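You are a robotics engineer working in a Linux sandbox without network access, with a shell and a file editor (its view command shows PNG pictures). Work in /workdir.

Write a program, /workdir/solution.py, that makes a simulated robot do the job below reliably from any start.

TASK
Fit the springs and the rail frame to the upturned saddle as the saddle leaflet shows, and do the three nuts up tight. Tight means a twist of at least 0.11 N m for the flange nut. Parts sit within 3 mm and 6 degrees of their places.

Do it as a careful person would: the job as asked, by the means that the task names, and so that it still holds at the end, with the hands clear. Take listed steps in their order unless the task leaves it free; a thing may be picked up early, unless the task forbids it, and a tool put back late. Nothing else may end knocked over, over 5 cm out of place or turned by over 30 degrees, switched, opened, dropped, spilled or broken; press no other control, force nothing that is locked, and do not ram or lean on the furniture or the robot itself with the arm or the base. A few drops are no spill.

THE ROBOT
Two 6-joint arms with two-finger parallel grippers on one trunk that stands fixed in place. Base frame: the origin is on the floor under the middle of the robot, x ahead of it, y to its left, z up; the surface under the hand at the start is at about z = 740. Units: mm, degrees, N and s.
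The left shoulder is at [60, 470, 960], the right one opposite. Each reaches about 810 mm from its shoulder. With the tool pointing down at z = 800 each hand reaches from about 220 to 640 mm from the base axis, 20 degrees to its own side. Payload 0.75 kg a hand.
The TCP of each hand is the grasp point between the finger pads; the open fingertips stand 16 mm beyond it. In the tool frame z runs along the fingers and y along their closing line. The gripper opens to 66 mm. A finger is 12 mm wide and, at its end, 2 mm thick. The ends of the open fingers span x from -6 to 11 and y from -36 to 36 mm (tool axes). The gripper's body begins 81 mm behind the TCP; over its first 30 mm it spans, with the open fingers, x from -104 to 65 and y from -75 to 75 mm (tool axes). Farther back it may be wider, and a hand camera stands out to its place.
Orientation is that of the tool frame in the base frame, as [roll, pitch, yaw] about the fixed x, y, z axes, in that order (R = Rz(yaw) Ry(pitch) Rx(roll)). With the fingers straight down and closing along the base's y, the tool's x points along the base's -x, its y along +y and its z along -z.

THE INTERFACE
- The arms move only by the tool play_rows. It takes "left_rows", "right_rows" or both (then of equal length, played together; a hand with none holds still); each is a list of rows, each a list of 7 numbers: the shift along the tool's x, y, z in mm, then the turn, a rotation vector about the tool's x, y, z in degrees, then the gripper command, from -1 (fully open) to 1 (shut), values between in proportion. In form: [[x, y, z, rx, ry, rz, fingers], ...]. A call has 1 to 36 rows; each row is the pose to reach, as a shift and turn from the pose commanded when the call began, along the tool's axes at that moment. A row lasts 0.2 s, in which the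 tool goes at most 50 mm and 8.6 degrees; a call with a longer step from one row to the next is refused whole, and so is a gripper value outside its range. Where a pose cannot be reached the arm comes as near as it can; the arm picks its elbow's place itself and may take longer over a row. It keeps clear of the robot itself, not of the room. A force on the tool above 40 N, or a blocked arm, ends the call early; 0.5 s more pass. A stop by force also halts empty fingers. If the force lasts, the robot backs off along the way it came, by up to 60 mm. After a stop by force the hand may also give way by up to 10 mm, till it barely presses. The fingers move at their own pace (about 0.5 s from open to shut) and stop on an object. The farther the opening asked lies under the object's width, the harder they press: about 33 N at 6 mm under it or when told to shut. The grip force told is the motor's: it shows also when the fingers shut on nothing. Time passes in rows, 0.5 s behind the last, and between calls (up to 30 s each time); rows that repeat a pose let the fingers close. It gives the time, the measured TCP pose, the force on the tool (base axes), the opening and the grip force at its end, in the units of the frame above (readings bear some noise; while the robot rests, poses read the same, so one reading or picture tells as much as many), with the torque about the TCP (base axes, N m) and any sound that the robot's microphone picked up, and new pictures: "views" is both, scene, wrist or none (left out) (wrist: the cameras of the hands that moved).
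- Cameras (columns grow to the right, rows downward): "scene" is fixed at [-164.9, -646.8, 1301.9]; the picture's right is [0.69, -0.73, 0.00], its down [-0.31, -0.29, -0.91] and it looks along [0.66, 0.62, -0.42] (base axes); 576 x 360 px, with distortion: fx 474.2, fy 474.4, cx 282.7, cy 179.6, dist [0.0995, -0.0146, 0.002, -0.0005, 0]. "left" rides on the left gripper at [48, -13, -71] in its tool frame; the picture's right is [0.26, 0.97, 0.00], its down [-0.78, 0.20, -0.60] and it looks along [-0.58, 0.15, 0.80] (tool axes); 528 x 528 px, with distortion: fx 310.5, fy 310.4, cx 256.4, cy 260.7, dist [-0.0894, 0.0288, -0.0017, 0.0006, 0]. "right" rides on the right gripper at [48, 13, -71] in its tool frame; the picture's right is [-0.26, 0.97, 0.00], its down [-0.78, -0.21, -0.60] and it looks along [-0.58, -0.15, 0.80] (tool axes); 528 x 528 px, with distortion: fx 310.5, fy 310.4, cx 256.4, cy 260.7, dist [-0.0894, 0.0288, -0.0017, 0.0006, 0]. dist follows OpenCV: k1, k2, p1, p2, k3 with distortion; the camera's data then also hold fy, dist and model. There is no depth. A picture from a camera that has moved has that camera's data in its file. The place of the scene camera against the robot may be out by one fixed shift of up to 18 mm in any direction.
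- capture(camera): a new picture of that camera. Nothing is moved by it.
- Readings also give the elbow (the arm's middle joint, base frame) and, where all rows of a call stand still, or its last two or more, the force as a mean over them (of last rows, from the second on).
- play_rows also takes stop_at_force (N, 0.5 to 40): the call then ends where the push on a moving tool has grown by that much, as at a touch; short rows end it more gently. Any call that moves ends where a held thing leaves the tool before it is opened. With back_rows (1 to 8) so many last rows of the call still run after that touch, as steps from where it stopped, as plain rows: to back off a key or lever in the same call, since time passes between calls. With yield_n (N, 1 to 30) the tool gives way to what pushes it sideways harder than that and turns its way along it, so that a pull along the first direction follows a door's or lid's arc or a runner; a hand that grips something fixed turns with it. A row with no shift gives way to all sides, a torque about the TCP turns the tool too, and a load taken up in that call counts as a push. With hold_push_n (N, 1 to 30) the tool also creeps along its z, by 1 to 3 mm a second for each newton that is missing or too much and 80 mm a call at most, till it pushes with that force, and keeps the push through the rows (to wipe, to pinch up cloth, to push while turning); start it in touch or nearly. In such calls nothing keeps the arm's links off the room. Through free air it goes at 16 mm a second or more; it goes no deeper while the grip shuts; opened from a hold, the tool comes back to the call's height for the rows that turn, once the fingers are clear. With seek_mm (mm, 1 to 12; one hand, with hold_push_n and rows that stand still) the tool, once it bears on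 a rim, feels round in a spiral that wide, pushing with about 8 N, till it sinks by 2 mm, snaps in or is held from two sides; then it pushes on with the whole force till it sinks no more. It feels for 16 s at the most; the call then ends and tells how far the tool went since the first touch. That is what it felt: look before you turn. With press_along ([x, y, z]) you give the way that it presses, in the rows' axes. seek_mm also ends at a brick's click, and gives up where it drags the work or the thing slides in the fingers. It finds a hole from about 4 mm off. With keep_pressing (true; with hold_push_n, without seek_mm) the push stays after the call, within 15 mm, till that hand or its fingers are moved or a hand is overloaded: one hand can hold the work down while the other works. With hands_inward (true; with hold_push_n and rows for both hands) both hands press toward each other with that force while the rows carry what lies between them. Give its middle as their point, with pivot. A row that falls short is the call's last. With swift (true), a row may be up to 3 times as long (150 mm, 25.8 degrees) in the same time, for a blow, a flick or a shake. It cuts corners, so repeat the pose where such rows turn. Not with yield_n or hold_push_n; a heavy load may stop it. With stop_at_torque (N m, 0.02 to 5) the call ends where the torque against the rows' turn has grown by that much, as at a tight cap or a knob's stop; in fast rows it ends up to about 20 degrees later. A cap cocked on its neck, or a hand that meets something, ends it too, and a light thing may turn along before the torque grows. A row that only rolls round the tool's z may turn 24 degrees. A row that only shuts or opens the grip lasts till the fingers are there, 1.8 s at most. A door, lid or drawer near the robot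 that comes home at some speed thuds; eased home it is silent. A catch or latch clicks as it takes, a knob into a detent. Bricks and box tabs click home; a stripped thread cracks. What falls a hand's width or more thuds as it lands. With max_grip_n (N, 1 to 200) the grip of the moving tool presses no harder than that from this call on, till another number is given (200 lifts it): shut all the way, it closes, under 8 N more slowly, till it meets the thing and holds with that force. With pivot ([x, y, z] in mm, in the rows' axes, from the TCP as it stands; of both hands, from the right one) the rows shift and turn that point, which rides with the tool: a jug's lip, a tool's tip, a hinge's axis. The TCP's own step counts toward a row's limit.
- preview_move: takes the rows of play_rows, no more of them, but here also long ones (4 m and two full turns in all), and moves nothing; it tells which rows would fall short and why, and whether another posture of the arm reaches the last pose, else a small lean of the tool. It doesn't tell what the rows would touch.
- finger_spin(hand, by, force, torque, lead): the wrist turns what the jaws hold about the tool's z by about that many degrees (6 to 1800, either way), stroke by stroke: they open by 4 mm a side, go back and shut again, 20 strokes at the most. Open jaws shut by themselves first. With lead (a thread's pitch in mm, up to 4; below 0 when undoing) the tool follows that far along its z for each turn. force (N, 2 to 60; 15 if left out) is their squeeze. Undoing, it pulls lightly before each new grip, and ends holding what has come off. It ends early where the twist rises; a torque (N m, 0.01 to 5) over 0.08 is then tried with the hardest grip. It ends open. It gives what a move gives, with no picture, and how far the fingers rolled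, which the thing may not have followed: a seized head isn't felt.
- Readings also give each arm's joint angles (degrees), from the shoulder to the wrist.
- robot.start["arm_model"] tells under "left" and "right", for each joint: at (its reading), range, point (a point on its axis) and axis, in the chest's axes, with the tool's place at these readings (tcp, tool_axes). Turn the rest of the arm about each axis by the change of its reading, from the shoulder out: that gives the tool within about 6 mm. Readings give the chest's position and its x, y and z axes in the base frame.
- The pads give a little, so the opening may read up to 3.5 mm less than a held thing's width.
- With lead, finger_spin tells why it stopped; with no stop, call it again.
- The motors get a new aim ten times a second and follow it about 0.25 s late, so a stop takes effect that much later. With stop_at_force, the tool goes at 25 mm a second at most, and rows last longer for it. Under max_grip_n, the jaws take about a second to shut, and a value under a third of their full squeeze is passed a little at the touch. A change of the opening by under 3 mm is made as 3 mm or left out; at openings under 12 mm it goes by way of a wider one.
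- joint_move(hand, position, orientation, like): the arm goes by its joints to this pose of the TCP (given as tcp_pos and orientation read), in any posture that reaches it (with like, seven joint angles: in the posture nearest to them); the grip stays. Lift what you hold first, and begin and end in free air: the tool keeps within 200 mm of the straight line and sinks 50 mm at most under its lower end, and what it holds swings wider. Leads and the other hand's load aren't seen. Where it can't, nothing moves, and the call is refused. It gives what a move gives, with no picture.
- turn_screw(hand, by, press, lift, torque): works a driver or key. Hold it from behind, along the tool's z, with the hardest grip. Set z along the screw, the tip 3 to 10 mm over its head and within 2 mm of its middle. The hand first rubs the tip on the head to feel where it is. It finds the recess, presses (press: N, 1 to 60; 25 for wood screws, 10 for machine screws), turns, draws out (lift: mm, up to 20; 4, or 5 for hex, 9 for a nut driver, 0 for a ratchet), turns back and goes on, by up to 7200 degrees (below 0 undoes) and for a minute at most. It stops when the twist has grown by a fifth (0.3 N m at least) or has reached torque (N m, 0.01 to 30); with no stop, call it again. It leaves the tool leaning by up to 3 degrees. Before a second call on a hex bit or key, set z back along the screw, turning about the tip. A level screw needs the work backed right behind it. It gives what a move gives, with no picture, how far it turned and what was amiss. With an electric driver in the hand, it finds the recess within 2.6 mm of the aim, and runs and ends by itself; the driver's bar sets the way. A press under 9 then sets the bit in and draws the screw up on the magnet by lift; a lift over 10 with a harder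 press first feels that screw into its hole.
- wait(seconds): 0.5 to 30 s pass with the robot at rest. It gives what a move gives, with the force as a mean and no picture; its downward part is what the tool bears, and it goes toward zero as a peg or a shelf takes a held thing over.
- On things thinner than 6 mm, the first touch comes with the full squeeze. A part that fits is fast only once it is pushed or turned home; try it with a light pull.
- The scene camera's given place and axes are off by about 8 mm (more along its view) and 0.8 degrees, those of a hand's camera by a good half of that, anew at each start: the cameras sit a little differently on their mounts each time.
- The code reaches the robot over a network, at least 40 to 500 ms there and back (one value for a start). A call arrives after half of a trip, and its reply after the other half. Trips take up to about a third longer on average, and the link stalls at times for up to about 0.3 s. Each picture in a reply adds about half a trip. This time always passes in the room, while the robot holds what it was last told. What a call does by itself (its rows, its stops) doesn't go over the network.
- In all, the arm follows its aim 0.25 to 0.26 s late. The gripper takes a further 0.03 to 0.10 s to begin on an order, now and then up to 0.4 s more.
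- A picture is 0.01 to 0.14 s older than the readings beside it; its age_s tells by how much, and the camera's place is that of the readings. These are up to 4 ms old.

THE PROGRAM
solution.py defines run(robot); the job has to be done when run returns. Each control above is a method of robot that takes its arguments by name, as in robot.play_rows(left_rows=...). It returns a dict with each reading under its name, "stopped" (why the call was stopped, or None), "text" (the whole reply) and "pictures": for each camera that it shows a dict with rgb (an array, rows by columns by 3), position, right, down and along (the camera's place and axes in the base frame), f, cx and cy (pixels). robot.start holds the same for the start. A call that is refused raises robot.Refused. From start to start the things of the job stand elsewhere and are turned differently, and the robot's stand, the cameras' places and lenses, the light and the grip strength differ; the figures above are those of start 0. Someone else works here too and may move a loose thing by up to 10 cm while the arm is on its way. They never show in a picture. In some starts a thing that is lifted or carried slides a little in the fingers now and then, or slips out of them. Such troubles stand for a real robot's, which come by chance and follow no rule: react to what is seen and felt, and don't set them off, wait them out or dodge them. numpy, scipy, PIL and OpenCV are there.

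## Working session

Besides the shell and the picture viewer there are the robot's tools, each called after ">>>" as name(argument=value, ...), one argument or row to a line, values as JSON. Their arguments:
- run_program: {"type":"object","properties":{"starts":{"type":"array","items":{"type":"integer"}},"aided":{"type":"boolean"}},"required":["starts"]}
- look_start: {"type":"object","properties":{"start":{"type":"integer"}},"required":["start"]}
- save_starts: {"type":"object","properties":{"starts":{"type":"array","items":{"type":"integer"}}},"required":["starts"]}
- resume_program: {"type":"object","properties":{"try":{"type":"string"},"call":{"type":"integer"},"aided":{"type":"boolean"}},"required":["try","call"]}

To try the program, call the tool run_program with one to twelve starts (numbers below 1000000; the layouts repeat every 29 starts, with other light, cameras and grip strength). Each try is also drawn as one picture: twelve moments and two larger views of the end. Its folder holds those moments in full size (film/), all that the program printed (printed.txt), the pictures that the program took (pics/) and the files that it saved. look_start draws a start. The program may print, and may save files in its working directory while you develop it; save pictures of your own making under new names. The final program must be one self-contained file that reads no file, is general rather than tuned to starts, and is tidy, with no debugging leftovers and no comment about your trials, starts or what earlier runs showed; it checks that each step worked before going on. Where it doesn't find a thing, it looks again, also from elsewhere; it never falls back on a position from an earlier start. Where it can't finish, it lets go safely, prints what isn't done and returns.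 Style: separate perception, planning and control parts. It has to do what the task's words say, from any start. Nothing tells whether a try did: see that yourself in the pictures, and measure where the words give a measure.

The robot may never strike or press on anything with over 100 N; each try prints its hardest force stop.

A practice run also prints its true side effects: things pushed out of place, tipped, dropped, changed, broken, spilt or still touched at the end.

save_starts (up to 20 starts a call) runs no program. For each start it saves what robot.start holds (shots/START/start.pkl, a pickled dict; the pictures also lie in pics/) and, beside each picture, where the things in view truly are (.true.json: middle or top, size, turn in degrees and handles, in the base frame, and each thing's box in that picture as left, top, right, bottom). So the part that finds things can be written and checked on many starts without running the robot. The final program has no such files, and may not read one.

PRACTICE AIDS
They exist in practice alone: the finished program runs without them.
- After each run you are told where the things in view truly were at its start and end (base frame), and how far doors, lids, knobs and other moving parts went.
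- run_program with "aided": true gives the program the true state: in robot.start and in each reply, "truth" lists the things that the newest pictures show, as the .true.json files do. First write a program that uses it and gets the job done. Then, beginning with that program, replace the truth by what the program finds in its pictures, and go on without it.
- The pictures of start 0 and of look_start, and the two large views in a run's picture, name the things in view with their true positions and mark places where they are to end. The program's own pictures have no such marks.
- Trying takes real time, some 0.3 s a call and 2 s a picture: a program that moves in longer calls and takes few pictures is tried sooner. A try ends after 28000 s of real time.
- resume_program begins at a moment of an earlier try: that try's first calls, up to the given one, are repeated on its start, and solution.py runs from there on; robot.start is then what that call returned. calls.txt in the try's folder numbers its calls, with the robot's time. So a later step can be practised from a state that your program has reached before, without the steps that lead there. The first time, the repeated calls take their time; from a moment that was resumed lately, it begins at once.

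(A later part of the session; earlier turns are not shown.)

```bash
cd /workdir; cat src/60_scene.py
```

```text
# ======================================================================================
# Perception: finding the saddle and the parts, and keeping track of them
# ======================================================================================


def evidence_layer(picture, name):
    """From 0 to 1, how much each pixel looks like grey metal, a spring's coils or brass."""
    if name not in picture.evidence:
        if name == "brass":
            layer = (picture.warm - picture.wood - 0.08) / 0.2
        elif name == "grey":
            layer = (picture.wood - picture.warm - 0.06) / 0.14
        else:
            warmth, pattern = picture.coil_layers(7)
            busy = np.clip((cv2.blur(pattern, (5, 5)) - 0.08) / 0.12, 0, 1)
            grey = np.clip((picture.wood - warmth - 0.06) / 0.14, 0, 1)
            layer = grey * (busy if name == "coil" else 1 - 0.6 * busy)
        picture.evidence[name] = np.clip(layer, 0, 1).astype(np.float32)
    return picture.evidence[name]


class Map:
    """What some pictures show over a rectangle of the board's plane, level by level."""

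    CELL, LEVEL, MARGIN = 2.0, 3.0, 56

    def __init__(self, pictures, low, high):
        self.pictures, self.low, self.levels = pictures, np.asarray(low, float), {}
        self.shape = np.ceil(np.subtract(high, low) / self.CELL).astype(int)
        cells = np.stack(np.meshgrid(*(np.arange(-self.MARGIN, n + self.MARGIN) for n in self.shape), indexing="ij"), -1)
        self.grid = self.low + self.CELL * cells

    def level(self, name, z):
        key = name, round(z / self.LEVEL)
        if key not in self.levels:
            points = np.dstack([self.grid, np.full(self.grid.shape[:2], key[1] * self.LEVEL)])
            total, weight = np.zeros((2, *points.shape[:2]), np.float32)
            for picture in self.pictures:
                pixels = picture.project(points)
                nearness = picture.shows(pixels) * (200 / np.linalg.norm(points - picture.eye, axis=-1)) ** 2
                total += nearness * picture.sample(evidence_layer(picture, name), pixels)
                weight += nearness
            self.levels[key] = total / np.maximum(weight, 1e-6), (weight > 0).astype(np.float32)
        return self.levels[key]

    def _mean(self, name, probes):
        total, seen = np.zeros((2, *self.shape), np.float32)
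        for x, y, z in probes:
            i, j = np.clip(np.rint(np.array([x, y]) / self.CELL).astype(int) + self.MARGIN, 0, 2 * self.MARGIN)
            values, shown = self.level(name, z)
            total += values[i:i + self.shape[0], j:j + self.shape[1]]
            seen += shown[i:i + self.shape[0], j:j + self.shape[1]]
        return total / np.maximum(seen, 0.75 * len(probes))

    def peaks(self, name, inside, outside, attitudes, count, apart):
        """The best poses, with their scores, among the attitudes shifted anywhere in the rectangle."""
        scores = np.array([self._mean(name, carry(attitude, inside)) - self._mean(name, carry(attitude, outside))
                           for attitude in attitudes])
        which, best = scores.argmax(0), scores.max(0)
        places = self.grid[self.MARGIN:-self.MARGIN, self.MARGIN:-self.MARGIN]
        found = []
        for _ in range(count):
            cell = np.unravel_index(best.argmax(), best.shape)
            found.append((float(best[cell]), shifted(attitudes[which[cell]], np.r_[places[cell], 0])))
            best[np.linalg.norm(places - places[cell], axis=-1) < apart] = -1
        return found


def saddle_guesses(picture):
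    """Poses of the saddle that would explain a picture whose own pose is as the motors read it."""
    plate = Prism(PLATE, 0, 0, IRON)
    grid = np.array([(x, y, PLATE_TOP) for x in range(-72, 73, 12) for y in range(62, 110, 9)], float)
    core = np.all([plate.covers(grid + shift) for shift in circle(6) * 4], 0)
    nose = [(x, y, PLATE_TOP) for x in (-11, 11) for y in (-104, -92, -79)]
    leather = [(x, y, PLATE_TOP) for x, y in mirrored([(0, 57), (20, 51), (40, 45), (60, 40), (0, 30), (0, 0), (0, -30),
                                                       (0, -60), (30, 120), (60, 115), (85, 98), (96, 70), (25, -90)])]
    picture.wood = float(np.median(picture.warm[picture.free]))
    seen = Map([picture], picture.eye[:2] - (120, 380), picture.eye[:2] + (380, 380))
    attitudes = [flat_pose(0, 0, TABLE_Z + BOARD_THICKNESS, yaw) for yaw in np.arange(-30, 31, 3)]
    return seen.peaks("grey", np.r_[grid[core], nose], np.array(leather), attitudes, 6, 14)


class Scene:
    """What is known of the board, the saddle and the parts."""

    LOW, HIGH = -BOARD_HALF - (75, 60), BOARD_HALF + (45, 60)
    SLIDES = np.eye(6)[:, [0, 1, 5]]
    BARE_WOOD = np.array([(x, y, 0) for x in range(-140, 141, 14) for y in range(-360, 361, 14)
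                          if abs(y) > 140 or abs(x + 25) > 65 + 0.5 * max(y + 20, 0)], float)

    def __init__(self):
        self.board, self.saddle = board_body(), saddle_body()
        self.loose, self.fitted = [], []
        self.surroundings, self.saddle_doubt = surroundings(), np.diag([0.5, 0.5, 0.2]) ** 2

    def bodies(self, but=None):
        return [body for body in [self.board, self.saddle] + self.loose + self.fitted if body is not but]

    def obstacles(self, but=None):
        """Balls (x, y, z, radius) that cover everything standing on the table."""
        return np.concatenate([self.surroundings] + [np.c_[body.surface()] for body in self.bodies(but)])

    def in_saddle(self, points):
        return self.saddle.solids[0].outer.covers(carry(inverse(self.saddle.pose), points))

    def judge_wood(self, picture, otherwise):
        pixels = picture.project(self.BARE_WOOD)
        pixels = pixels[picture.shows(pixels)]
        picture.wood = float(np.median(picture.sample(picture.warm, pixels[None]))) if len(pixels) > 25 else otherwise

    def locate_camera(self, picture, spread, held=lambda camera: []):
        """Fits the camera's pose and, with it, where the saddle has slid to between its pegs."""
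        def sight(camera, saddle):
            picture.pose = camera
            riding = [self.saddle.at(saddle)] + [part.at(saddle @ part.place) for part in self.fitted if part.sharp]
            lying = [body for body in [self.board] + self.loose if body.sharp]
            edges = clear_edges(picture, riding + lying, [body for body in self.bodies() if not body.sharp] + held(camera))
            return [(edges, np.c_[-edges.slopes(picture.eye),
                                  edges.slopes(saddle[:3, 3]) * (edges.owners < len(riding))[:, None]])]

        start = picture.pose
        fit = Fit(sight, [start, self.saddle.pose], block_diag(spread, self.SLIDES @ np.linalg.cholesky(self.saddle_doubt)))
        picture.pose = start
        return fit

    def follow_saddle(self, fit):
        self.saddle.pose = fit.poses[1]
        for part in self.fitted:
            part.pose = self.saddle.pose @ part.place
        self.saddle_doubt = self.SLIDES.T @ fit.covariance[6:, 6:] @ self.SLIDES + np.diag([0.15, 0.15, 0.06]) ** 2

    def add_fitted(self, part, place):
        part.place, part.pose = place, self.saddle.pose @ place
        self.fitted.append(part)

    def saddle_touched(self):
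        self.saddle_doubt = self.saddle_doubt + np.diag([1.2, 1.2, 0.6]) ** 2

    def refit(self, part, pictures, shift=2.0, rise=1.0, tilt=1.0, yaw=4.0):
        """The part's pose from pictures, near where it is thought to be."""
        spread = np.diag([shift, shift, rise, tilt, tilt, yaw if part.kind.period else 0.0])
        if part.lying:
            spread[5, 5] = yaw
        middle = carry(part.pose, (0, 0, part.kind.height / 2)) - part.pose[:3, 3]
        spread[:3] += np.radians(np.cross(middle, spread[3:].T)).T
        return fit_body(part, pictures, self.bodies(but=part), spread)

    def pin_down(self, part, pictures, doubt):
        """As refit, but a part that stands level on its seat, the board or the table is put at just that height."""
        free = self.refit(part, pictures, doubt, doubt / 2, doubt / 2 + 0.5, doubt)
        place, axis = free.pose[:3, 3], free.pose[:3, 2]
        seats = [z for x, y, z in SEATS.get(part.kind, ()) if length(place[:2] - (x, y)) < 5]
        height = seats[0] if seats else float(floor_height(place))
        if abs(place[2] - height) > 4 or angle_between(axis, Z_AXIS) > 7 or (part.kind is FRAME and not seats):
            return free
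        level = turned_about(free.pose, carry(free.pose, (0, 0, part.kind.height / 2)), swing(axis, Z_AXIS))
        sight = level[:3, 3] - pictures[0].eye
        level = shifted(level, sight * (height - level[2, 3]) / sight[2])
        resting = fit_body(part.at(level), pictures, self.bodies(but=part), self.SLIDES * (1.5, 1.5, 3 * bool(part.kind.period)))
        return resting if resting.share > 0.8 * free.share else free

    def discover(self, kinds, pictures, low, high, wanted):
        """Adds to the loose parts up to `wanted` of these look-alike kinds that the pictures show in a rectangle."""
        kind, seen, found = kinds[0], Map(pictures, low, high), []
        for attitudes in resting_attitudes(kind):
            peaks = seen.peaks(kind.evidence, kind.inside, kind.outside, attitudes, wanted + 6, kind.radius / 2 + 8)
            guesses = [(score, Part(kind, where)) for score, where in peaks if score > kind.least_score]
            for score, part in [guess for guess in guesses if not self.overlaps(guess[1])][:wanted + 1]:
                views = best_views(part, pictures)
                if views and kind is LOWER_CUP and not shows_spigot(part, views):
                    part = Part(UPPER_CUP, part.pose)
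                if views and part.kind in kinds:
                    part.pose = self.refit(part, views, 4.0, 4.0, 5.0, 20.0 if kind is NUT else 5.0).pose
                    fit = self.pin_down(part, views, 3.0)
                    part.pose = fit.pose
                    if fit.count >= 25 and fit.share > part.kind.least_share:
                        found.append((fit.share + 0.5 * score, part))
        added = []
        for _, part in sorted(found, key=lambda entry: -entry[0]):
            if len(added) < wanted and not self.overlaps(part):
                added.append(part)
                self.loose.append(part)
        return added

    def overlaps(self, part):
        """Whether something known stands where the part would be."""
        core = carry(part.pose, part.kind.inside)
        studs = carry(self.saddle.pose, STUD_TIPS)
        plate = carry(self.saddle.pose, [(x, y, 0) for x in range(-72, 73, 12) for y in (66, 80, 94)])
        posts = np.array([solid.centre for solid in self.board.solids if isinstance(solid, Disc)])
        if part.kind is not FRAME and np.linalg.norm((np.r_[studs, plate, posts] - core.mean(0))[:, :2], axis=1).min() < 11:
            return True
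        for other in self.loose + self.fitted:
            gaps = np.linalg.norm((core[:, None] - carry(other.pose, other.kind.inside))[..., :2], axis=2).min(1)
            middle = length((core.mean(0) - carry(other.pose, other.kind.inside).mean(0))[:2])
            if np.mean(gaps < 6) > 0.5 or (other.kind.period == 0 and middle < other.kind.radius):
                return True
        return False


def shows_spigot(cup, pictures):
    """Whether a cup has the dark ring of a spigot on its upper side."""
    spokes = circle(24)[:, None] * np.arange(9, 19, 0.5)[:, None] + 7 * Z_AXIS
    depths = []
    for picture in pictures:
        pixels = picture.project(carry(cup.pose, spokes))
        values = picture.sample(picture.bright, pixels)[picture.shows(pixels).all(1)]
        depths += list(1 - values[:, 2:-2].min(1) / np.minimum(values[:, :4].mean(1), values[:, -4:].mean(1)))
    return bool(depths) and np.median(depths) > 0.06


def resting_attitudes(kind):
    """Groups of poses, over the origin, in which a part of that kind may lie."""
    if kind is FRAME:
        return [[flat_pose(0, 0, 0, yaw) @ FRAME_LYING for yaw in range(0, 360, 3)], [pose((0, 0, FRAME_ON_POSTS[2, 3]))]]
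    if kind.evidence == "coil":
        on_side = pose((-kind.height / 2, 0, kind.radius - 3), turn(90 * Y_AXIS))
        return [[pose((0, 0, z)) for z in (0, -BOARD_THICKNESS)], [flat_pose(0, 0, 0, yaw) @ on_side for yaw in range(0, 180, 15)]]
    yaws = range(0, 180, 4) if kind is BRACE else [0]
    return [[flat_pose(0, 0, z, yaw) for yaw in yaws for z in (0, 7)]]


def best_views(part, pictures, count=3):
    """The pictures that show the most of a part, and largest."""
    points = carry(part.pose, part.kind.inside)
    shares = [np.mean(picture.shows(picture.project(points))) for picture in pictures]
    worth = [share ** 2 / length(picture.eye - points.mean(0)) for share, picture in zip(shares, pictures)]
    return [pictures[k] for k in np.argsort(worth)[::-1][:count] if shares[k] > 0.45]
```

```bash
cd /workdir; cat src/70_planning.py
```

```text
# ======================================================================================
# Planning: where the tool goes
# ======================================================================================

DOWN = np.diag([-1.0, 1.0, -1.0])
LEAST_ELBOW = 24.0


def tool_at(tip, yaw, pitch=0.0):
    """The tool with its fingertips at a point, pointing down and by `pitch` toward `yaw`."""
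    rotation = spin(2, yaw) @ spin(1, -pitch) @ DOWN
    return pose(tip - rotation @ FINGERTIP, rotation)


def raised(poses, height):
    return pose((0, 0, height)) @ poses


def excess(values, scale):
    return (np.maximum(values, 0) / scale) ** 2


def strain(arm, tools):
    """How awkward a pose, or each of a stack of poses, is for an arm: 0 is easy, infinite out of reach."""
    joints = arm.joints_for(tools)
    room = np.minimum(joints - arm.linkage.low, arm.linkage.high - joints)
    _, _, elbow, forearm, wrist, roll = joints.T
    reachable = (elbow > LEAST_ELBOW) & (wrist > 14) & (room.min(-1) > 4) & (np.abs(forearm) < 110)
    cost = excess(45 - elbow, 20) + excess(40 - wrist, 15) + excess(30 - room[..., 5], 25) + (roll / 150) ** 2
    return np.where(reachable, cost, np.inf)


def outward(arm, point):
    return bearing(np.subtract(point, arm.shoulder))


def viewpoint(arm, point, distance, turn_by=0.0):
    """A pose from which the hand's camera sees the point well clear of the fingers."""
    def option(pitch):
        rotation = tool_at(np.zeros(3), outward(arm, point) + turn_by, pitch)[:3, :3]
        tool = pose(point - rotation @ (arm.mount[:3, 3] * (1, 0, 1) + distance * unit((-0.36, 0, 0.93))), rotation)
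        return strain(arm, tool) + ((pitch + 5) / 20) ** 2, tool

    cost, tool = min((option(pitch) for pitch in range(-10, 46, 5)), key=lambda entry: entry[0])
    return tool if np.isfinite(cost) else None


def straight_path(arm, start, end):
    """Joint angles along a straight line of the fingertips. The wrist turns the way its joints allow."""
    first, last = arm.joints_for(start), arm.joints_for(end)
    tips = carry(start, FINGERTIP), carry(end, FINGERTIP)
    count = 2 + int(max(length(tips[1] - tips[0]) / 8, np.abs(last - first).max() / 2))
    twist = twist_between(start, end)
    path = []
    for share in np.linspace(0, 1, count):
        blend = first + share * (last - first)
        near = length(twist[3:]) < 20 and abs(last[5] - first[5]) < 90
        rotation = turn(share * twist[3:]) @ start[:3, :3] if near else arm.tool_for(blend)[:3, :3]
        joints = arm.joints_for(pose(tips[0] + share * (tips[1] - tips[0]) - rotation @ FINGERTIP, rotation))
        usable = np.abs(joints - blend)[3:].max() < 45 and joints[2] > 12 and abs(joints[5]) < 174
        if not usable:
            return [first + share * (last - first) for share in np.linspace(0, 1, count)]
        path.append(joints)
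    return path


def paced(linkage, path, step, swing_step):
    """The path cut into rows of at most so many mm and degrees, with a soft start and end."""
    tools = [linkage.tool(joints) for joints in path]
    twists = np.array([twist_between(a, b) for a, b in zip(tools, tools[1:])])
    costs = np.maximum(np.linalg.norm(twists[:, :3], axis=1) / step, np.linalg.norm(twists[:, 3:], axis=1) / swing_step)
    marks = np.r_[0, np.cumsum(costs + 1e-9)]
    speeds = next(speeds for speeds in (np.minimum(np.minimum(0.45 * np.arange(1, n + 1), 0.3 * np.arange(n, 0, -1)), 1)
                                        for n in itertools.count(1)) if speeds.sum() >= marks[-1])
    stops = np.cumsum(speeds) / speeds.sum() * marks[-1]
    return np.array([np.interp(stops, marks, column) for column in np.transpose(path)]).T


# ======================================================================================
# Planning: grips, room for the hand, and ways over the obstacles
# ======================================================================================

TIP_HALF_WIDTH = 5.5


def finger_points(corners, opening):
    return np.concatenate([(corners + shift) * mirror for mirror, shift in finger_frames(opening)])


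def clearance(hand, tool, openings, balls, between=np.False_):
    """The least gap from the hand to the balls. The fingers ignore those under them or marked as `between`."""
    local = carry(inverse(tool), balls[:, :3])
    gaps = [hull.distance(local) - balls[:, 3] for hull in hand.hulls]
    lowest = carry(tool, finger_points(FINGER_CORNERS[0], openings[0]))[:, 2].min()
    outer = (balls[:, 2] + balls[:, 3] > lowest - 0.8) & ~between
    for opening in openings:
        folded = np.c_[local[outer, 0], np.abs(local[outer, 1]) - opening / 2, local[outer, 2]]
        gaps += [hull.distance(folded) - balls[outer, 3] for hull in FINGER_HULLS]
    return float(np.concatenate(gaps + [[100.0]]).min())


def floor_gaps(tools, opening):
    """How high the fingers and the hand's body are over the board or the table, for each of a stack of poses."""
    def gaps(points):
        points = points @ tools[:, :3, :3].transpose(0, 2, 1) + tools[:, None, :3, 3]
        return (points[..., 2] - floor_height(points)).min(1)

    return gaps(finger_points(FINGER_CORNERS[0], opening)), gaps(np.r_[HANDS["left"].corners, HANDS["right"].corners])


def pinch(point, yaw, pitch):
    """The tool with the lowest corner of its fingertips level with a point between them."""
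    return tool_at(point + TIP_HALF_WIDTH * abs(np.sin(np.radians(pitch))) * Z_AXIS, yaw, pitch)


class Grips:
    """The ways to take a kind of part, as tool poses in its frame.

    spots: where it may be pinched, each with a cost. Grips of one family hold the part alike; `flats` are
    the yaws at which the fingers can close on it; leaning fingers reach `past` the spot.
    """

    def __init__(self, kind, width, spots, yaws=range(0, 360, 15), pitches=range(0, 41, 5), flats=None, own=None, past=0):
        self.width, tools, costs, families, usable = width, [], [], [], []
        for (index, (point, cost)), yaw, pitch in itertools.product(enumerate(spots), yaws, pitches):
            tool = pinch(point, yaw, pitch) @ pose(past * abs(np.sin(np.radians(pitch))) * Z_AXIS)
            if own is None or min(clearance(hand, tool, (width, width + Berth.SLACK), own) for hand in HANDS.values()) > 1:
                tools.append(tool)
                costs.append(cost + min((pitch / 25) ** 2, 3.0))
                families.append((index, pitch, yaw % kind.period if kind.period > 60 else 0))
                usable.append(flats is None or yaw in flats)
        self.tools, self.costs, self.usable = np.array(tools), np.array(costs), np.array(usable)
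        self.family = np.unique(families, axis=0, return_inverse=True)[1].ravel()

    def best_of_families(self, costs):
        best = np.full((self.family.max() + 1, len(costs)), np.inf)
        np.minimum.at(best, self.family, costs.T)
        return best.T


class Berth:
    """A pose at which a part is taken or left, going straight up or down by `rise`.

    costs: of each grip for each arm; taking, leaving: the least of each family for each arm.
    """

    SLACK = 12.0        # how much wider than the part the fingers are

    def __init__(self, arms, part, where, rise=40.0):
        self.arms, self.part, self.where, self.grips = arms, part, where, GRIPS[part.kind]
        self.tools, self.examined = where @ self.grips.tools, False
        fingers, body = floor_gaps(self.tools, self.grips.width + self.SLACK)
        low = np.where((body > 4) & (fingers > -1), excess(14 - body, 5), np.inf)
        self._set_costs(np.array([strain(arm, self.tools) + strain(arm, raised(self.tools, rise)) for arm in arms])
                        + low + self.grips.costs / 2)

    def _set_costs(self, costs):
        self.costs, self.taking_costs = costs, np.where(self.grips.usable, costs, np.inf)
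        self.leaving, self.taking = (self.grips.best_of_families(each) for each in (costs, self.taking_costs))

    def examine(self, scene):
        """Counts the want of room for the hand into the costs."""
        kind, width, balls = self.part.kind, self.grips.width, scene.obstacles(but=self.part)
        apart = np.linalg.norm(balls[:, :2] - self.where[:2, 3], axis=1)
        near = (apart < 230) & (balls[:, 2] + balls[:, 3] > self.where[2, 3] - 25)
        beneath = apart[near] < (kind.radius + 3 if kind.period <= 60 and self.where[2, 2] > 0.7 else 0)
        balls, crowding = balls[near], np.full(self.costs.shape, np.inf)
        for which, index in np.argwhere(self.costs < min(self.costs.min() + 8, 15)):
            hand, tool = self.arms[which].hand, self.tools[index]
            gap = min(clearance(hand, raised(tool, z), (width, width + self.SLACK), balls, beneath) for z in (0, 14))
            crowding[which, index] = excess(12 - gap, 5) + excess(2 - gap, 1) if gap > -1.5 else np.inf
        self._set_costs(self.costs + crowding)
        self.examined = True
        return self

    def grip(self, costs, family):
        return self.grips.tools[np.argmin(np.where(self.grips.family == family, costs, np.inf))]


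def on_axis(*levels):
    return [(z * Z_AXIS, cost) for z, cost in levels]


SPRING_PITCHES = [*range(-40, 66, 5), 80, 90]
GRIPS = {
    LOWER_CUP: Grips(LOWER_CUP, 42, on_axis((-3.5, 0), (0.4, 2))),
    UPPER_CUP: Grips(UPPER_CUP, 42, on_axis((2, 0))),
    LARGE_SPRING: Grips(LARGE_SPRING, 39, on_axis((34, 0), (44, 1)), pitches=SPRING_PITCHES, past=5),
    NOSE_SPRING: Grips(NOSE_SPRING, 23.5, on_axis((20, 0), (31, 1)), range(0, 360, 10), SPRING_PITCHES, past=5),
    BRACE: Grips(BRACE, 16, on_axis((-3.5, 0), (0.4, 2)), (0, 180), range(-20, 46, 5)),
    NUT: Grips(NUT, NUT_FLATS, on_axis((3.5, 0)), pitches=range(0, 31, 5), flats=range(30, 360, 60)),
    FRAME: Grips(FRAME, 28.8, [(TUBE * (1, 1, 0) + z * Z_AXIS, cost) for z, cost in ((6, 0), (14.5, 0.5))],
                 range(0, 360, 10), range(-15, 41, 5), own=np.c_[Body(FRAME.solids[:-1], np.eye(4)).surface()])}


class Move:
    """The best way for one arm to carry a part from one berth to another."""

    def __init__(self, source, target):
        totals = source.taking + target.leaving
        which, self.family = np.unravel_index(np.argmin(totals), totals.shape)
        self.arm, self.source, self.target = source.arms[which], source, target
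        self.grip = source.grip(source.taking_costs[which], self.family)
        self.goal = self.goal_at(target)

    def goal_at(self, berth):
        """The part's pose at a berth; a round part may be turned to suit the arm."""
        return berth.where @ berth.grip(berth.costs[berth.arms.index(self.arm)], self.family) @ inverse(self.grip)


def rests(scene, arms, part, count=120):
    """Berths on free parts of the board where a part can be set down."""
    kind, skyline = part.kind, Skyline(scene.obstacles(but=part), 8.0)
    yaws = range(0, kind.period, 20) if kind.period > 60 else [0]
    groups = [[flat_pose(0, 0, 0, yaw) @ (FRAME_LYING if kind is FRAME else np.eye(4)) for yaw in yaws]]
    if part.lying and not part.sharp:
        on_side = pose((-kind.height / 2, 0, kind.radius), turn(90 * Y_AXIS))
        groups.append([flat_pose(0, 0, 0, yaw) @ on_side for yaw in range(0, 360, 30)])
    outline = part.at(np.eye(4)).surface()[0][::3]

    def free(where):
        points = carry(where, outline)
        return (np.all(np.abs(points[:, :2]) < BOARD_HALF - 4) and skyline.shortfall(points * (1, 1, 0)) <= 8.0
                and not scene.in_saddle(points).any())

    berths = []
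    for attitudes in groups:
        poses = [shifted(attitude, (x, y, 0)) for attitude in attitudes
                 for x in range(-132, 133, 12) for y in range(-340, 341, 17)]
        shuffled = (poses[index] for index in np.random.default_rng(0).permutation(len(poses)))
        berths += [Berth(arms, part, where) for where in itertools.islice(filter(free, shuffled), count)]
    return berths


def cheapest_route(scene, layers):
    """The cost and the berths of the cheapest route through one berth of each layer."""
    for _ in range(25):
        costs, routes = np.zeros(len(layers[-1])), [[berth] for berth in layers[-1]]
        for here, there in reversed(list(zip(layers, layers[1:]))):
            onward = np.array([berth.leaving.ravel() for berth in there]) + costs[:, None]
            totals = np.array([berth.taking.ravel() for berth in here]) + onward.min(0)
            nexts = onward.argmin(0)[totals.argmin(1)]
            costs, routes = totals.min(1), [[berth] + routes[index] for berth, index in zip(here, nexts)]
        route = routes[costs.argmin()]
        if np.isinf(costs.min()) or all(berth.examined for berth in route):
            return costs.min(), route
        for berth in {berth for berth in route if not berth.examined}:
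            berth.examine(scene)
    return cheapest_route(scene, [[berth for berth in layer if berth.examined] for layer in layers])


def plan_move(scene, arms, parts, where, rise):
    """The first move that brings one of the parts toward a pose, and whether it gets there; None if none does."""
    detour, best_cost, best = 4.0, np.inf, None
    ends = [([Berth(arms, part, start).examine(scene) for start in part.like_poses()],
             [Berth(arms, part, where, rise).examine(scene)]) for part in parts]
    for stops in range(3):
        for sources, targets in ends:
            if best_cost > detour * stops + 1.5:
                between = [rests(scene, arms, sources[0].part)] * stops if stops else []
                cost, route = cheapest_route(scene, [sources, *between, targets]) if all(between) else (np.inf, None)
                if cost + detour * stops < best_cost:
                    best_cost, best = cost + detour * stops, (Move(*route[:2]), stops == 0)
    return best


class Strokes:
    """The best way to turn a nut: an arm whose hand leans by `pitch` and swings clockwise from `first` to `last`."""

    DEPTH, SPARE, OPENING = 4.0, 12, 27.0       # the fingertips over the nut's foot; spare yaw at both ends

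    def __init__(self, scene, arms, nut):
        self.cost, balls = np.inf, scene.obstacles(but=nut)
        foot = nut.pose[:3, 3] - (NUT_SEATS - NUT_SLIDES) * Z_AXIS
        beneath = np.linalg.norm(balls[:, :2] - foot[:2], axis=1) < 15
        for arm, pitch in itertools.product(arms, range(0, 40, 3)):
            yaws = outward(arm, foot) + np.arange(168, -169, -6)
            tools = np.array([pinch(foot + self.DEPTH * Z_AXIS, yaw, pitch) for yaw in yaws])
            costs = np.maximum(strain(arm, tools), strain(arm, raised(tools, 20)))
            for index in np.flatnonzero(np.isfinite(costs)):
                costs[index] += excess(6 - clearance(arm.hand, tools[index], (self.OPENING,), balls, beneath), 2)
            for sweep in (60, 120, 180, 240, 300):
                windows = np.lib.stride_tricks.sliding_window_view(costs, (sweep + 2 * self.SPARE) // 6 + 1).max(1)
                cost = windows.min() + 240 / sweep + (pitch / 20) ** 2 + pitch * sweep / 1500
                if cost < self.cost:
                    self.cost, self.arm, self.pitch = cost, arm, pitch
                    self.first = yaws[windows.argmin()] - self.SPARE
                    self.last = self.first - sweep


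class Skyline:
    """The height of whatever stands within a margin of each place."""

    CELL, LOW, SHAPE = 4.0, np.array([-420.0, -720.0]), (220, 360)

    def __init__(self, balls, margin, least=0.0):
        heights = np.full(self.SHAPE, least, np.float32)
        np.maximum.at(heights, self._cells(balls), balls[:, 2] + balls[:, 3])
        size = 2 * int((margin + 6) / self.CELL) + 1
        self.heights = cv2.dilate(heights, cv2.getStructuringElement(cv2.MORPH_ELLIPSE, (size, size))) + margin

    def _cells(self, points):
        return tuple(np.clip(np.rint((points[:, :2] - self.LOW) / self.CELL).astype(int), 0, np.array(self.SHAPE) - 1).T)

    def shortfall(self, points):
        return float((self.heights[self._cells(points)] - points[:, 2]).max())


def hand_points(hand, opening):
    """Points all over the lower side of the hand."""
    def edges(corners):
        return np.concatenate([along(a, b, 14) for a, b in itertools.combinations(corners, 2)] + [corners])

    return np.concatenate([finger_points(edges(corners), opening) for corners in FINGER_CORNERS]
                          + [edges(corners) for corners in hand.pieces])


def way_over(arm, end, balls, margin):
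    """Joint angles from where the arm is to a pose, arching over the obstacles with what it holds."""
    points = hand_points(arm.hand, arm.opening)
    if arm.held:
        points = np.r_[points, arm.held.at(arm.hold).surface()[0]]
    tools = np.array([arm.tool_for(joints) for joints in straight_path(arm, arm.tool, end)])
    skyline = Skyline(balls, margin, LARGE_SPRING.height - 5)
    heights = np.array([tool[2, 3] + max(skyline.shortfall(carry(tool, points)), 0) for tool in tools])
    heights = np.minimum(np.maximum.accumulate(heights), np.maximum.accumulate(heights[::-1])[::-1])
    run = np.r_[0, np.cumsum(np.linalg.norm(np.diff(tools[:, :2, 3], axis=0), axis=1))]
    heights = np.maximum(heights, (heights - 1.5 * np.abs(run[:, None] - run)).max(1))
    tools = [within_reach(arm, raised(tool, height - tool[2, 3])) for tool, height in zip(tools, heights)]
    return [arm.joints, *(arm.joints_for(tool) for tool in tools), arm.joints_for(end)]


def within_reach(arm, tool):
    """The pose, leaned outward about the fingertips as far as the arm needs to reach it."""
    tip = carry(tool, FINGERTIP)
    axis = np.cross(unit((tip - arm.shoulder) * (1, 1, 0)), Z_AXIS)
    leaned = (turned_about(tool, tip, angle * axis) for angle in range(0, 40))
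    return next((option for option in leaned if arm.joints_for(option)[2] > LEAST_ELBOW - 4), tool)
```

```bash
cd /workdir; cat src/80_arm.py
```

```text
# ======================================================================================
# Control: one arm
# ======================================================================================


class Setback(Exception):
    """A step did not go as planned."""


def grip_for(opening):
    return float(np.clip(1 - 2 * opening / FULL_OPENING, -1, 1))


class Lag:
    """How far each joint stays behind its aim: by its sag, and by its friction while it moves."""

    SPREAD, SCATTER, MOST = 0.15, 0.2, 0.6

    def __init__(self):
        self.bias, self.doubt = np.zeros(6), np.full(6, self.SPREAD ** 2)
        self.borne, self.astray = np.zeros(6), False

    def sag(self, joints):
        upper, hand = np.cos(np.radians([joints[1], joints[1] + joints[2] + joints[4]]))
        return self.bias - self.borne + (0, -0.4 - 1.1 * upper, -0.37, 0, -0.33 * hand, 0)

    @staticmethod
    def friction(joints):
        return np.array([0.1, 0.4 + 0.5 * np.cos(np.radians(joints[1])), 0.33, 0.09, 0.17, 0.07])

    def moved(self, change):
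        """What was learnt holds near one posture only."""
        kept = np.exp(-length(change[:5]) / 80)
        self.bias, self.doubt = kept * self.bias, kept ** 2 * self.doubt + (1 - kept ** 2) * self.SPREAD ** 2

    def learn(self, aim, joints, heading):
        surprise, friction = aim - joints - self.sag(joints), self.friction(joints)
        surprise -= np.where(heading != 0, heading * friction, np.clip(surprise, -friction - 0.2, friction + 0.2))
        gain = self.doubt / (self.doubt + self.SCATTER ** 2)
        self.bias = np.clip(self.bias + gain * np.clip(surprise, -0.8, 0.8), -self.MOST, self.MOST)
        self.doubt = np.where(heading != 0, 1 - gain, 1) * self.doubt + 0.05 ** 2

    def taken_over(self, joints):
        """After a stop the robot takes the measured pose for its aim, and bears the sag by itself."""
        self.borne, self.astray = self.borne + self.sag(joints), True


class Arm:
    """Moves an arm to true poses on the board, in spite of its friction and its false readings."""

    def __init__(self, robot, side, scene):
        self.robot, self.side, self.scene = robot, side, scene
        self.linkage, self.hand = Linkage(robot.start, side), HANDS[side]
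        self.mount, self.finger_views, self.wood = MOUNTS[side], [], 0.4
        self.errors, self.oriented = ArmErrors(self.linkage, self.mount, np.eye(4)), False
        self.joints = self.linkage.solve(read_pose(robot.start, side))
        self.lag, self.grip, self.held, self.hold = Lag(), -1.0, None, None
        self.aim = self.joints + self.lag.sag(self.joints)
        self._read(robot.start)

    # ---- poses

    @property
    def tool(self):
        return self.tool_for(self.joints)

    @property
    def tip(self):
        return carry(self.tool, FINGERTIP)

    @property
    def shoulder(self):
        return carry(self.errors.base, self.linkage.shoulder)

    @property
    def twist(self):
        """The torque against a clockwise turn of the hand, in N m."""
        return -float(np.dot(self.reply[self.side + "_torque"], self.linkage.tool(self.joints)[:3, 2]))

    def tool_for(self, joints):
        return self.errors.camera(joints) @ inverse(self.mount)

    def joints_for(self, tool):
        return self.errors.joints_for(tool @ self.mount)

    # ---- calls

    def _call(self, control, **arguments):
        try:
            self._read(getattr(self.robot, control)(**arguments))
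        except self.robot.Refused as refusal:
            raise Setback(f"the {self.side} arm refused a move: {refusal}") from None

    def _read(self, reply):
        joints = self.linkage.solve(read_pose(reply, self.side))
        self.errors.moved(joints - self.joints)
        self.reply, self.joints = reply, joints
        self.opening = float(reply[self.side + "_opening"])

    def _play(self, aims, **options):
        """Sends joint aims as rows. Tells whether all were played."""
        origin = inverse(self.linkage.tool(self.aim))
        steps = [origin @ self.linkage.tool(aim) for aim in aims]
        rows = [[*map(float, step[:3, 3]), *map(float, rotvec_of(step)), self.grip] for step in steps]
        self._call("play_rows", **{self.side + "_rows": rows}, **options)
        whole = not self.reply["stopped"] and "out of reach" not in self.reply["text"]
        self.aim = np.array(aims[-1])
        if not whole or "hold_push_n" in options:
            self.aim = self.joints.copy()
            self.lag.taken_over(self.joints)
        return whole

    def jump(self, tool):
        """Goes by the joints through free air; after that the motors' aim is known exactly."""
        joints = self.joints_for(tool)
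        aim = joints + Lag().sag(joints)
        target = self.linkage.tool(aim)
        angles = Rotation.from_matrix(target[:3, :3]).as_euler("xyz", degrees=True)
        self._call("joint_move", hand=self.side, position=target[:3, 3].tolist(), orientation=angles.tolist(),
                   like=[float(angle) for angle in self.reply[self.side + "_joint angles"]])
        self.lag, self.aim = Lag(), aim

    def follow(self, path, step=30.0, swing_step=6.2, opening=None, look=False, learn=True, **options):
        """Follows joint angles, leading each joint by its friction, and then lets the friction go slack.

        The fingers go to `opening` first. Tells whether the arm got to the end.
        """
        rows = paced(self.linkage, path, step, swing_step)
        self.lag.moved(rows[-1] - self.joints)
        heading, mark, aims = np.zeros(6), self.joints, []
        if opening is not None:
            self.grip, aims = grip_for(opening), [self.aim]
        for joints in rows:
            moving = np.abs(joints - mark) > 0.04
            heading, mark = np.where(moving, np.sign(joints - mark), heading), np.where(moving, joints, mark)
            aims.append(joints + self.lag.sag(joints) + heading * self.lag.friction(joints))
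        arrival = aims[-1]
        aims += [arrival, arrival, rows[-1] + self.lag.sag(rows[-1])]
        pieces = np.array_split(aims, 1 + (len(aims) - 1) // 36)
        for piece in pieces:
            views = {"views": "wrist"} if look and piece is pieces[-1] else {}
            if not self._play(piece, **views, **options):
                return False
        if learn:
            self.lag.learn(arrival, self.joints, heading)
        return True

    def _proceed(self, path, options):
        if not self.follow(path, **options):
            raise Setback(f"the {self.side} arm was stopped on its way")
        return self.see() if options.get("look") else None

    def go(self, tool, **options):
        """Goes along a straight line."""
        return self._proceed(straight_path(self, self.tool, tool), options)

    def travel(self, tool, margin=20.0, **options):
        """Goes to a pose over whatever is in the way."""
        return self._proceed(way_over(self, tool, self.scene.obstacles(), margin), options)

    def rise(self, height, look=False):
        """Goes up into free air, and there regains a known aim if that was lost."""
        astray = self.lag.astray
        picture = self.go(within_reach(self, raised(self.tool, height)), step=12, learn=False, look=look and not astray)
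        if astray:
            self.jump(self.tool)
        return self.look() if look and astray else picture

    def nudge(self, point, shift, twist=0.0):
        """Shifts a point of the hand a little sideways by the wrist alone, whose friction is least."""
        _, points, axes = self.linkage.chain(self.joints + self.errors.offset)
        points, axes = carry(self.errors.base, points[3:]), axes[3:] @ self.errors.base[:3, :3].T
        slopes = np.c_[np.radians(np.cross(axes, point - points))[:, :2], axes[:, 2]].T
        change = np.clip(np.linalg.lstsq(slopes, np.r_[shift[:2], twist], rcond=None)[0], -3, 3)
        return self._proceed([self.joints, self.joints + np.r_[0, 0, 0, change]], {"look": True, "learn": False})

    def feel_down(self, force, width):
        """Presses straight down and feels round for a hole."""
        below = self.linkage.tool(self.joints_for(raised(self.tool, -20)))
        way = unit(carry(inverse(self.linkage.tool(self.joints)), below[:3, 3]))
        self._play([self.aim] * 3, hold_push_n=force, seek_mm=width, press_along=way.tolist(), views="wrist")
        return self.see()

    def turn_on(self, change):
        """Moves the joints' aim on by a change, whatever holds them back."""
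        return self._play([self.aim + change] * 2)

    def set_opening(self, opening):
        self.grip = grip_for(opening)
        self._play([self.aim])

    # ---- seeing

    def picture(self):
        """The picture of the last reply, at the pose that the readings suggest."""
        picture = Picture(self.reply["pictures"][self.side])
        if self.opening > 60 and self.held is None and len(self.finger_views) < 6:
            self.finger_views.append((copy.copy(picture), self.opening))
            self.mount = fit_mount(self.side, self.finger_views).pose
        picture.pose = self.errors.camera(self.joints)
        picture.free = free_of_fingers(picture, self.mount, self.opening)
        return picture

    def see(self):
        """The picture of the last reply, placed by what it shows of the board."""
        picture, errors = self.picture(), self.errors
        fit = self.scene.locate_camera(picture, errors.spread(self.joints), self._held_before)
        if fit.count > 150 and fit.share < 0.4:
            errors = errors.doubting_base(10, 3)
            fit = self.scene.locate_camera(picture, errors.spread(self.joints), self._held_before)
            if fit.share < 0.45:
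                self.oriented = False
                raise Setback("the board is not where it was")
        if fit.share >= 0.4 and fit.support > 25:
            self.errors, picture.pose = errors, fit.pose
            errors.learn(self.joints, fit)
            self.scene.follow_saddle(fit)
        self.scene.judge_wood(picture, self.wood)
        self.wood = picture.wood
        return picture

    def _held_before(self, camera):
        return [self.held.at(camera @ inverse(self.mount) @ self.hold)] if self.held else []

    def look(self, place=True):
        self._play([self.aim], views="wrist")
        return self.see() if place else None

    def find_board(self):
        """Looks for the saddle in the last picture, with no knowledge of where the board is."""
        picture, best = self.picture(), None
        picture.pose = self.linkage.tool(self.joints) @ self.mount
        for _, saddle in saddle_guesses(picture):
            errors = ArmErrors(self.linkage, self.mount, self.scene.saddle.pose @ inverse(saddle)).doubting_base(10, 5)
            picture.pose = errors.camera(self.joints)
            fit = self.scene.locate_camera(picture, errors.spread(self.joints))
            if fit.share > 0.52 and fit.support > (best[0].support if best else 160):
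                best = fit, errors
        if best:
            self.errors, self.oriented = best[1], True
            self.errors.learn(self.joints, best[0])
```

```bash
cd /workdir; cat src/85_handling.py
```

```text
# ======================================================================================
# Control: taking a part and putting it in its place
# ======================================================================================


class Handling:
    """One arm's work on one part, along a planned move."""

    def __init__(self, move):
        self.move, self.arm, self.scene, self.part = move, move.arm, move.arm.scene, move.source.part
        self.kind, self.width = self.part.kind, GRIPS[self.part.kind].width
        self.steady_hold, self.anchor, self.place = None, None, None

    # ---- taking

    def take(self):
        arm, part, grip = self.arm, self.part, self.move.grip
        part.pose = self.move.source.where
        arm.grip = -1.0
        self._resight(arm.travel(within_reach(arm, raised(part.pose @ grip, 55)), 25, look=True), 4.0)
        arm.grip = grip_for(self.width + Berth.SLACK)
        cover = part.surface()[0][:, 2].max() - carry(part.pose @ grip, FINGERTIP)[2]
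        self._resight(arm.go(raised(part.pose @ grip, np.clip(cover + 5, 10, 18)), step=15, look=True), 1.5)
        target = part.pose @ grip
        for attempt in range(3):
            arm.go(target, step=8, learn=attempt == 0)
            if length((inverse(target) @ arm.tool)[:3, 3] * (0.8, 0.5, 1)) < 1.5:
                break
        arm.set_opening(0)
        self.scene.loose.remove(part)
        arm.held, arm.hold = part, inverse(arm.tool) @ part.pose
        arm.hold[1, 3] = inverse(grip)[1, 3]
        self.steady_hold = arm.hold
        self._check_grip()
        self._find_in_hand(arm.rise(30, look=True))

    def _resight(self, picture, doubt):
        fit = self.scene.pin_down(self.part, [picture], doubt)
        if fit.share < self.kind.least_share:
            raise Setback(f"the {self.kind.name} is not where it was")
        self.part.pose = fit.pose

    @property
    def gripped(self):
        return self.arm.held is self.part and -4.5 < self.arm.opening - self.width < 3.0

    def _check_grip(self):
        if not self.gripped:
            raise Setback(f"the {self.kind.name} is not held rightly")

    def _find_in_hand(self, picture):
        """Measures how the part sits in the fingers, and looks more widely if it seems to have slid."""
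        arm = self.arm
        self._check_grip()
        tool = picture.pose @ inverse(arm.mount)
        where = tool @ nudged(arm.hold, 0.5 * twist_between(arm.hold, self.steady_hold))

        def fit_within(*sigmas):
            spread = np.kron(np.eye(2), tool[:3, :3]) * sigmas
            spread[:3] += np.radians(np.cross(spread[3:].T, where[:3, 3] - carry(tool, FINGERTIP))).T
            return fit_body(self.part.at(where), [picture], self.scene.bodies(), spread)

        near, wide = fit_within(1.0, 0.4, 1.0, 1.0, 2.5, 1.0), fit_within(3.0, 0.5, 3.0, 1.5, 8.0, 3.0)
        if wide.share > max(near.share + 0.12, self.kind.least_share) and wide.support > near.support:
            arm.hold = self.steady_hold = inverse(tool) @ wide.pose
        elif near.share > self.kind.least_share:
            arm.hold = inverse(tool) @ near.pose

    # ---- putting

    def put_on(self, step):
        """Puts the part on the saddle, lets go, and sees whether it sits there."""
        scene, part = self.scene, self.part
        self._head_for(scene.saddle, self.move.goal, step.gates[0] - step.drop + 18)
        if len(step.gates) > 1:
            self._align(step.gates[0] + 5, 3.0)
        self._thread(step.gates[-1] - step.drop)
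        self._lower(4.0)
        self._let_go()
        scene.add_fitted(part, raised(self.place, -step.drop))
        scene.saddle_touched()
        return self.arm.rise(35, look=True)

    def set_down(self, goal):
        """Stands the part on the board."""
        self._head_for(self.scene.board, goal, 40)
        self._align(9, 4.0)
        self._lower(1.0)
        self._let_go()
        self.scene.loose.append(self.part)
        self._resight(self.arm.rise(45, look=True), 2.0)

    def _head_for(self, anchor, goal, height):
        self.anchor, self.place = anchor, inverse(anchor.pose) @ goal
        self.place = pose(self.place[:3, 3], turn(swing(self.place[:3, 2], Z_AXIS) * (anchor is self.scene.saddle))
                          @ self.place[:3, :3])
        self.arm.travel(self._tool_for(height), 12)

    def _goal(self, height):
        return raised(self.anchor.pose @ self.place, height)

    def _tool_for(self, height):
        return within_reach(self.arm, self._goal(height) @ inverse(self.arm.hold))

    @property
    def height(self):
        """Of the held part over its place."""
        return (self.arm.tool @ self.arm.hold)[2, 3] - self._goal(0)[2, 3]

    def _align(self, height, tolerance):
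        """Brings the part to a height over its place, and there into line with it."""
        arm = self.arm
        picture = arm.go(self._tool_for(height), step=10, look=True)
        for _ in range(4):
            self._find_in_hand(picture)
            where = arm.tool @ arm.hold
            miss = twist_between(where, self._goal(height))
            twist = miss[5] if self.kind.period > 60 else 0.0
            posed = abs(miss[2]) < 3 and length(miss[3:5]) < 3
            if posed and length(miss[:2]) + abs(twist) < tolerance:
                break
            if posed and length(miss[:2]) < 3:
                picture = arm.nudge(where[:3, 3], miss[:3], twist)
            else:
                picture = arm.go(self._tool_for(height), step=10, look=True)

    def _thread(self, gate):
        """Gets the part over what it meets at the height `gate`: by sight, and else by feel."""
        arm = self.arm
        for attempt in range(6):
            self._align(gate + 4.5, 1.0)
            self.scene.saddle_touched()
            self._find_in_hand(arm.go(self._tool_for(gate - 9), step=3, learn=False, look=True))
            if self.height > gate - 3.5 and attempt % 2:
                self.scene.saddle_touched()
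                self._find_in_hand(arm.feel_down(4, 3 + attempt // 2))
            if self.height < gate - 3.5:
                return
            self.scene.saddle_touched()
            arm.rise(7)
        raise Setback(f"the {self.kind.name} does not go onto its stud")

    def _lower(self, slack):
        """Lowers the part to its place, pushing a little more if it stops short."""
        for push in (0, 4):
            if self.height > slack * (0.5 if push == 0 else 1):
                self.scene.saddle_touched()
                self._find_in_hand(self.arm.go(self._tool_for(-push), step=8, learn=False, look=True))

    def _let_go(self):
        arm = self.arm
        self.part.pose = arm.tool @ arm.hold
        arm.follow([arm.joints, arm.joints], learn=False)
        arm.set_opening(self.width + Berth.SLACK)
        arm.held = None
```

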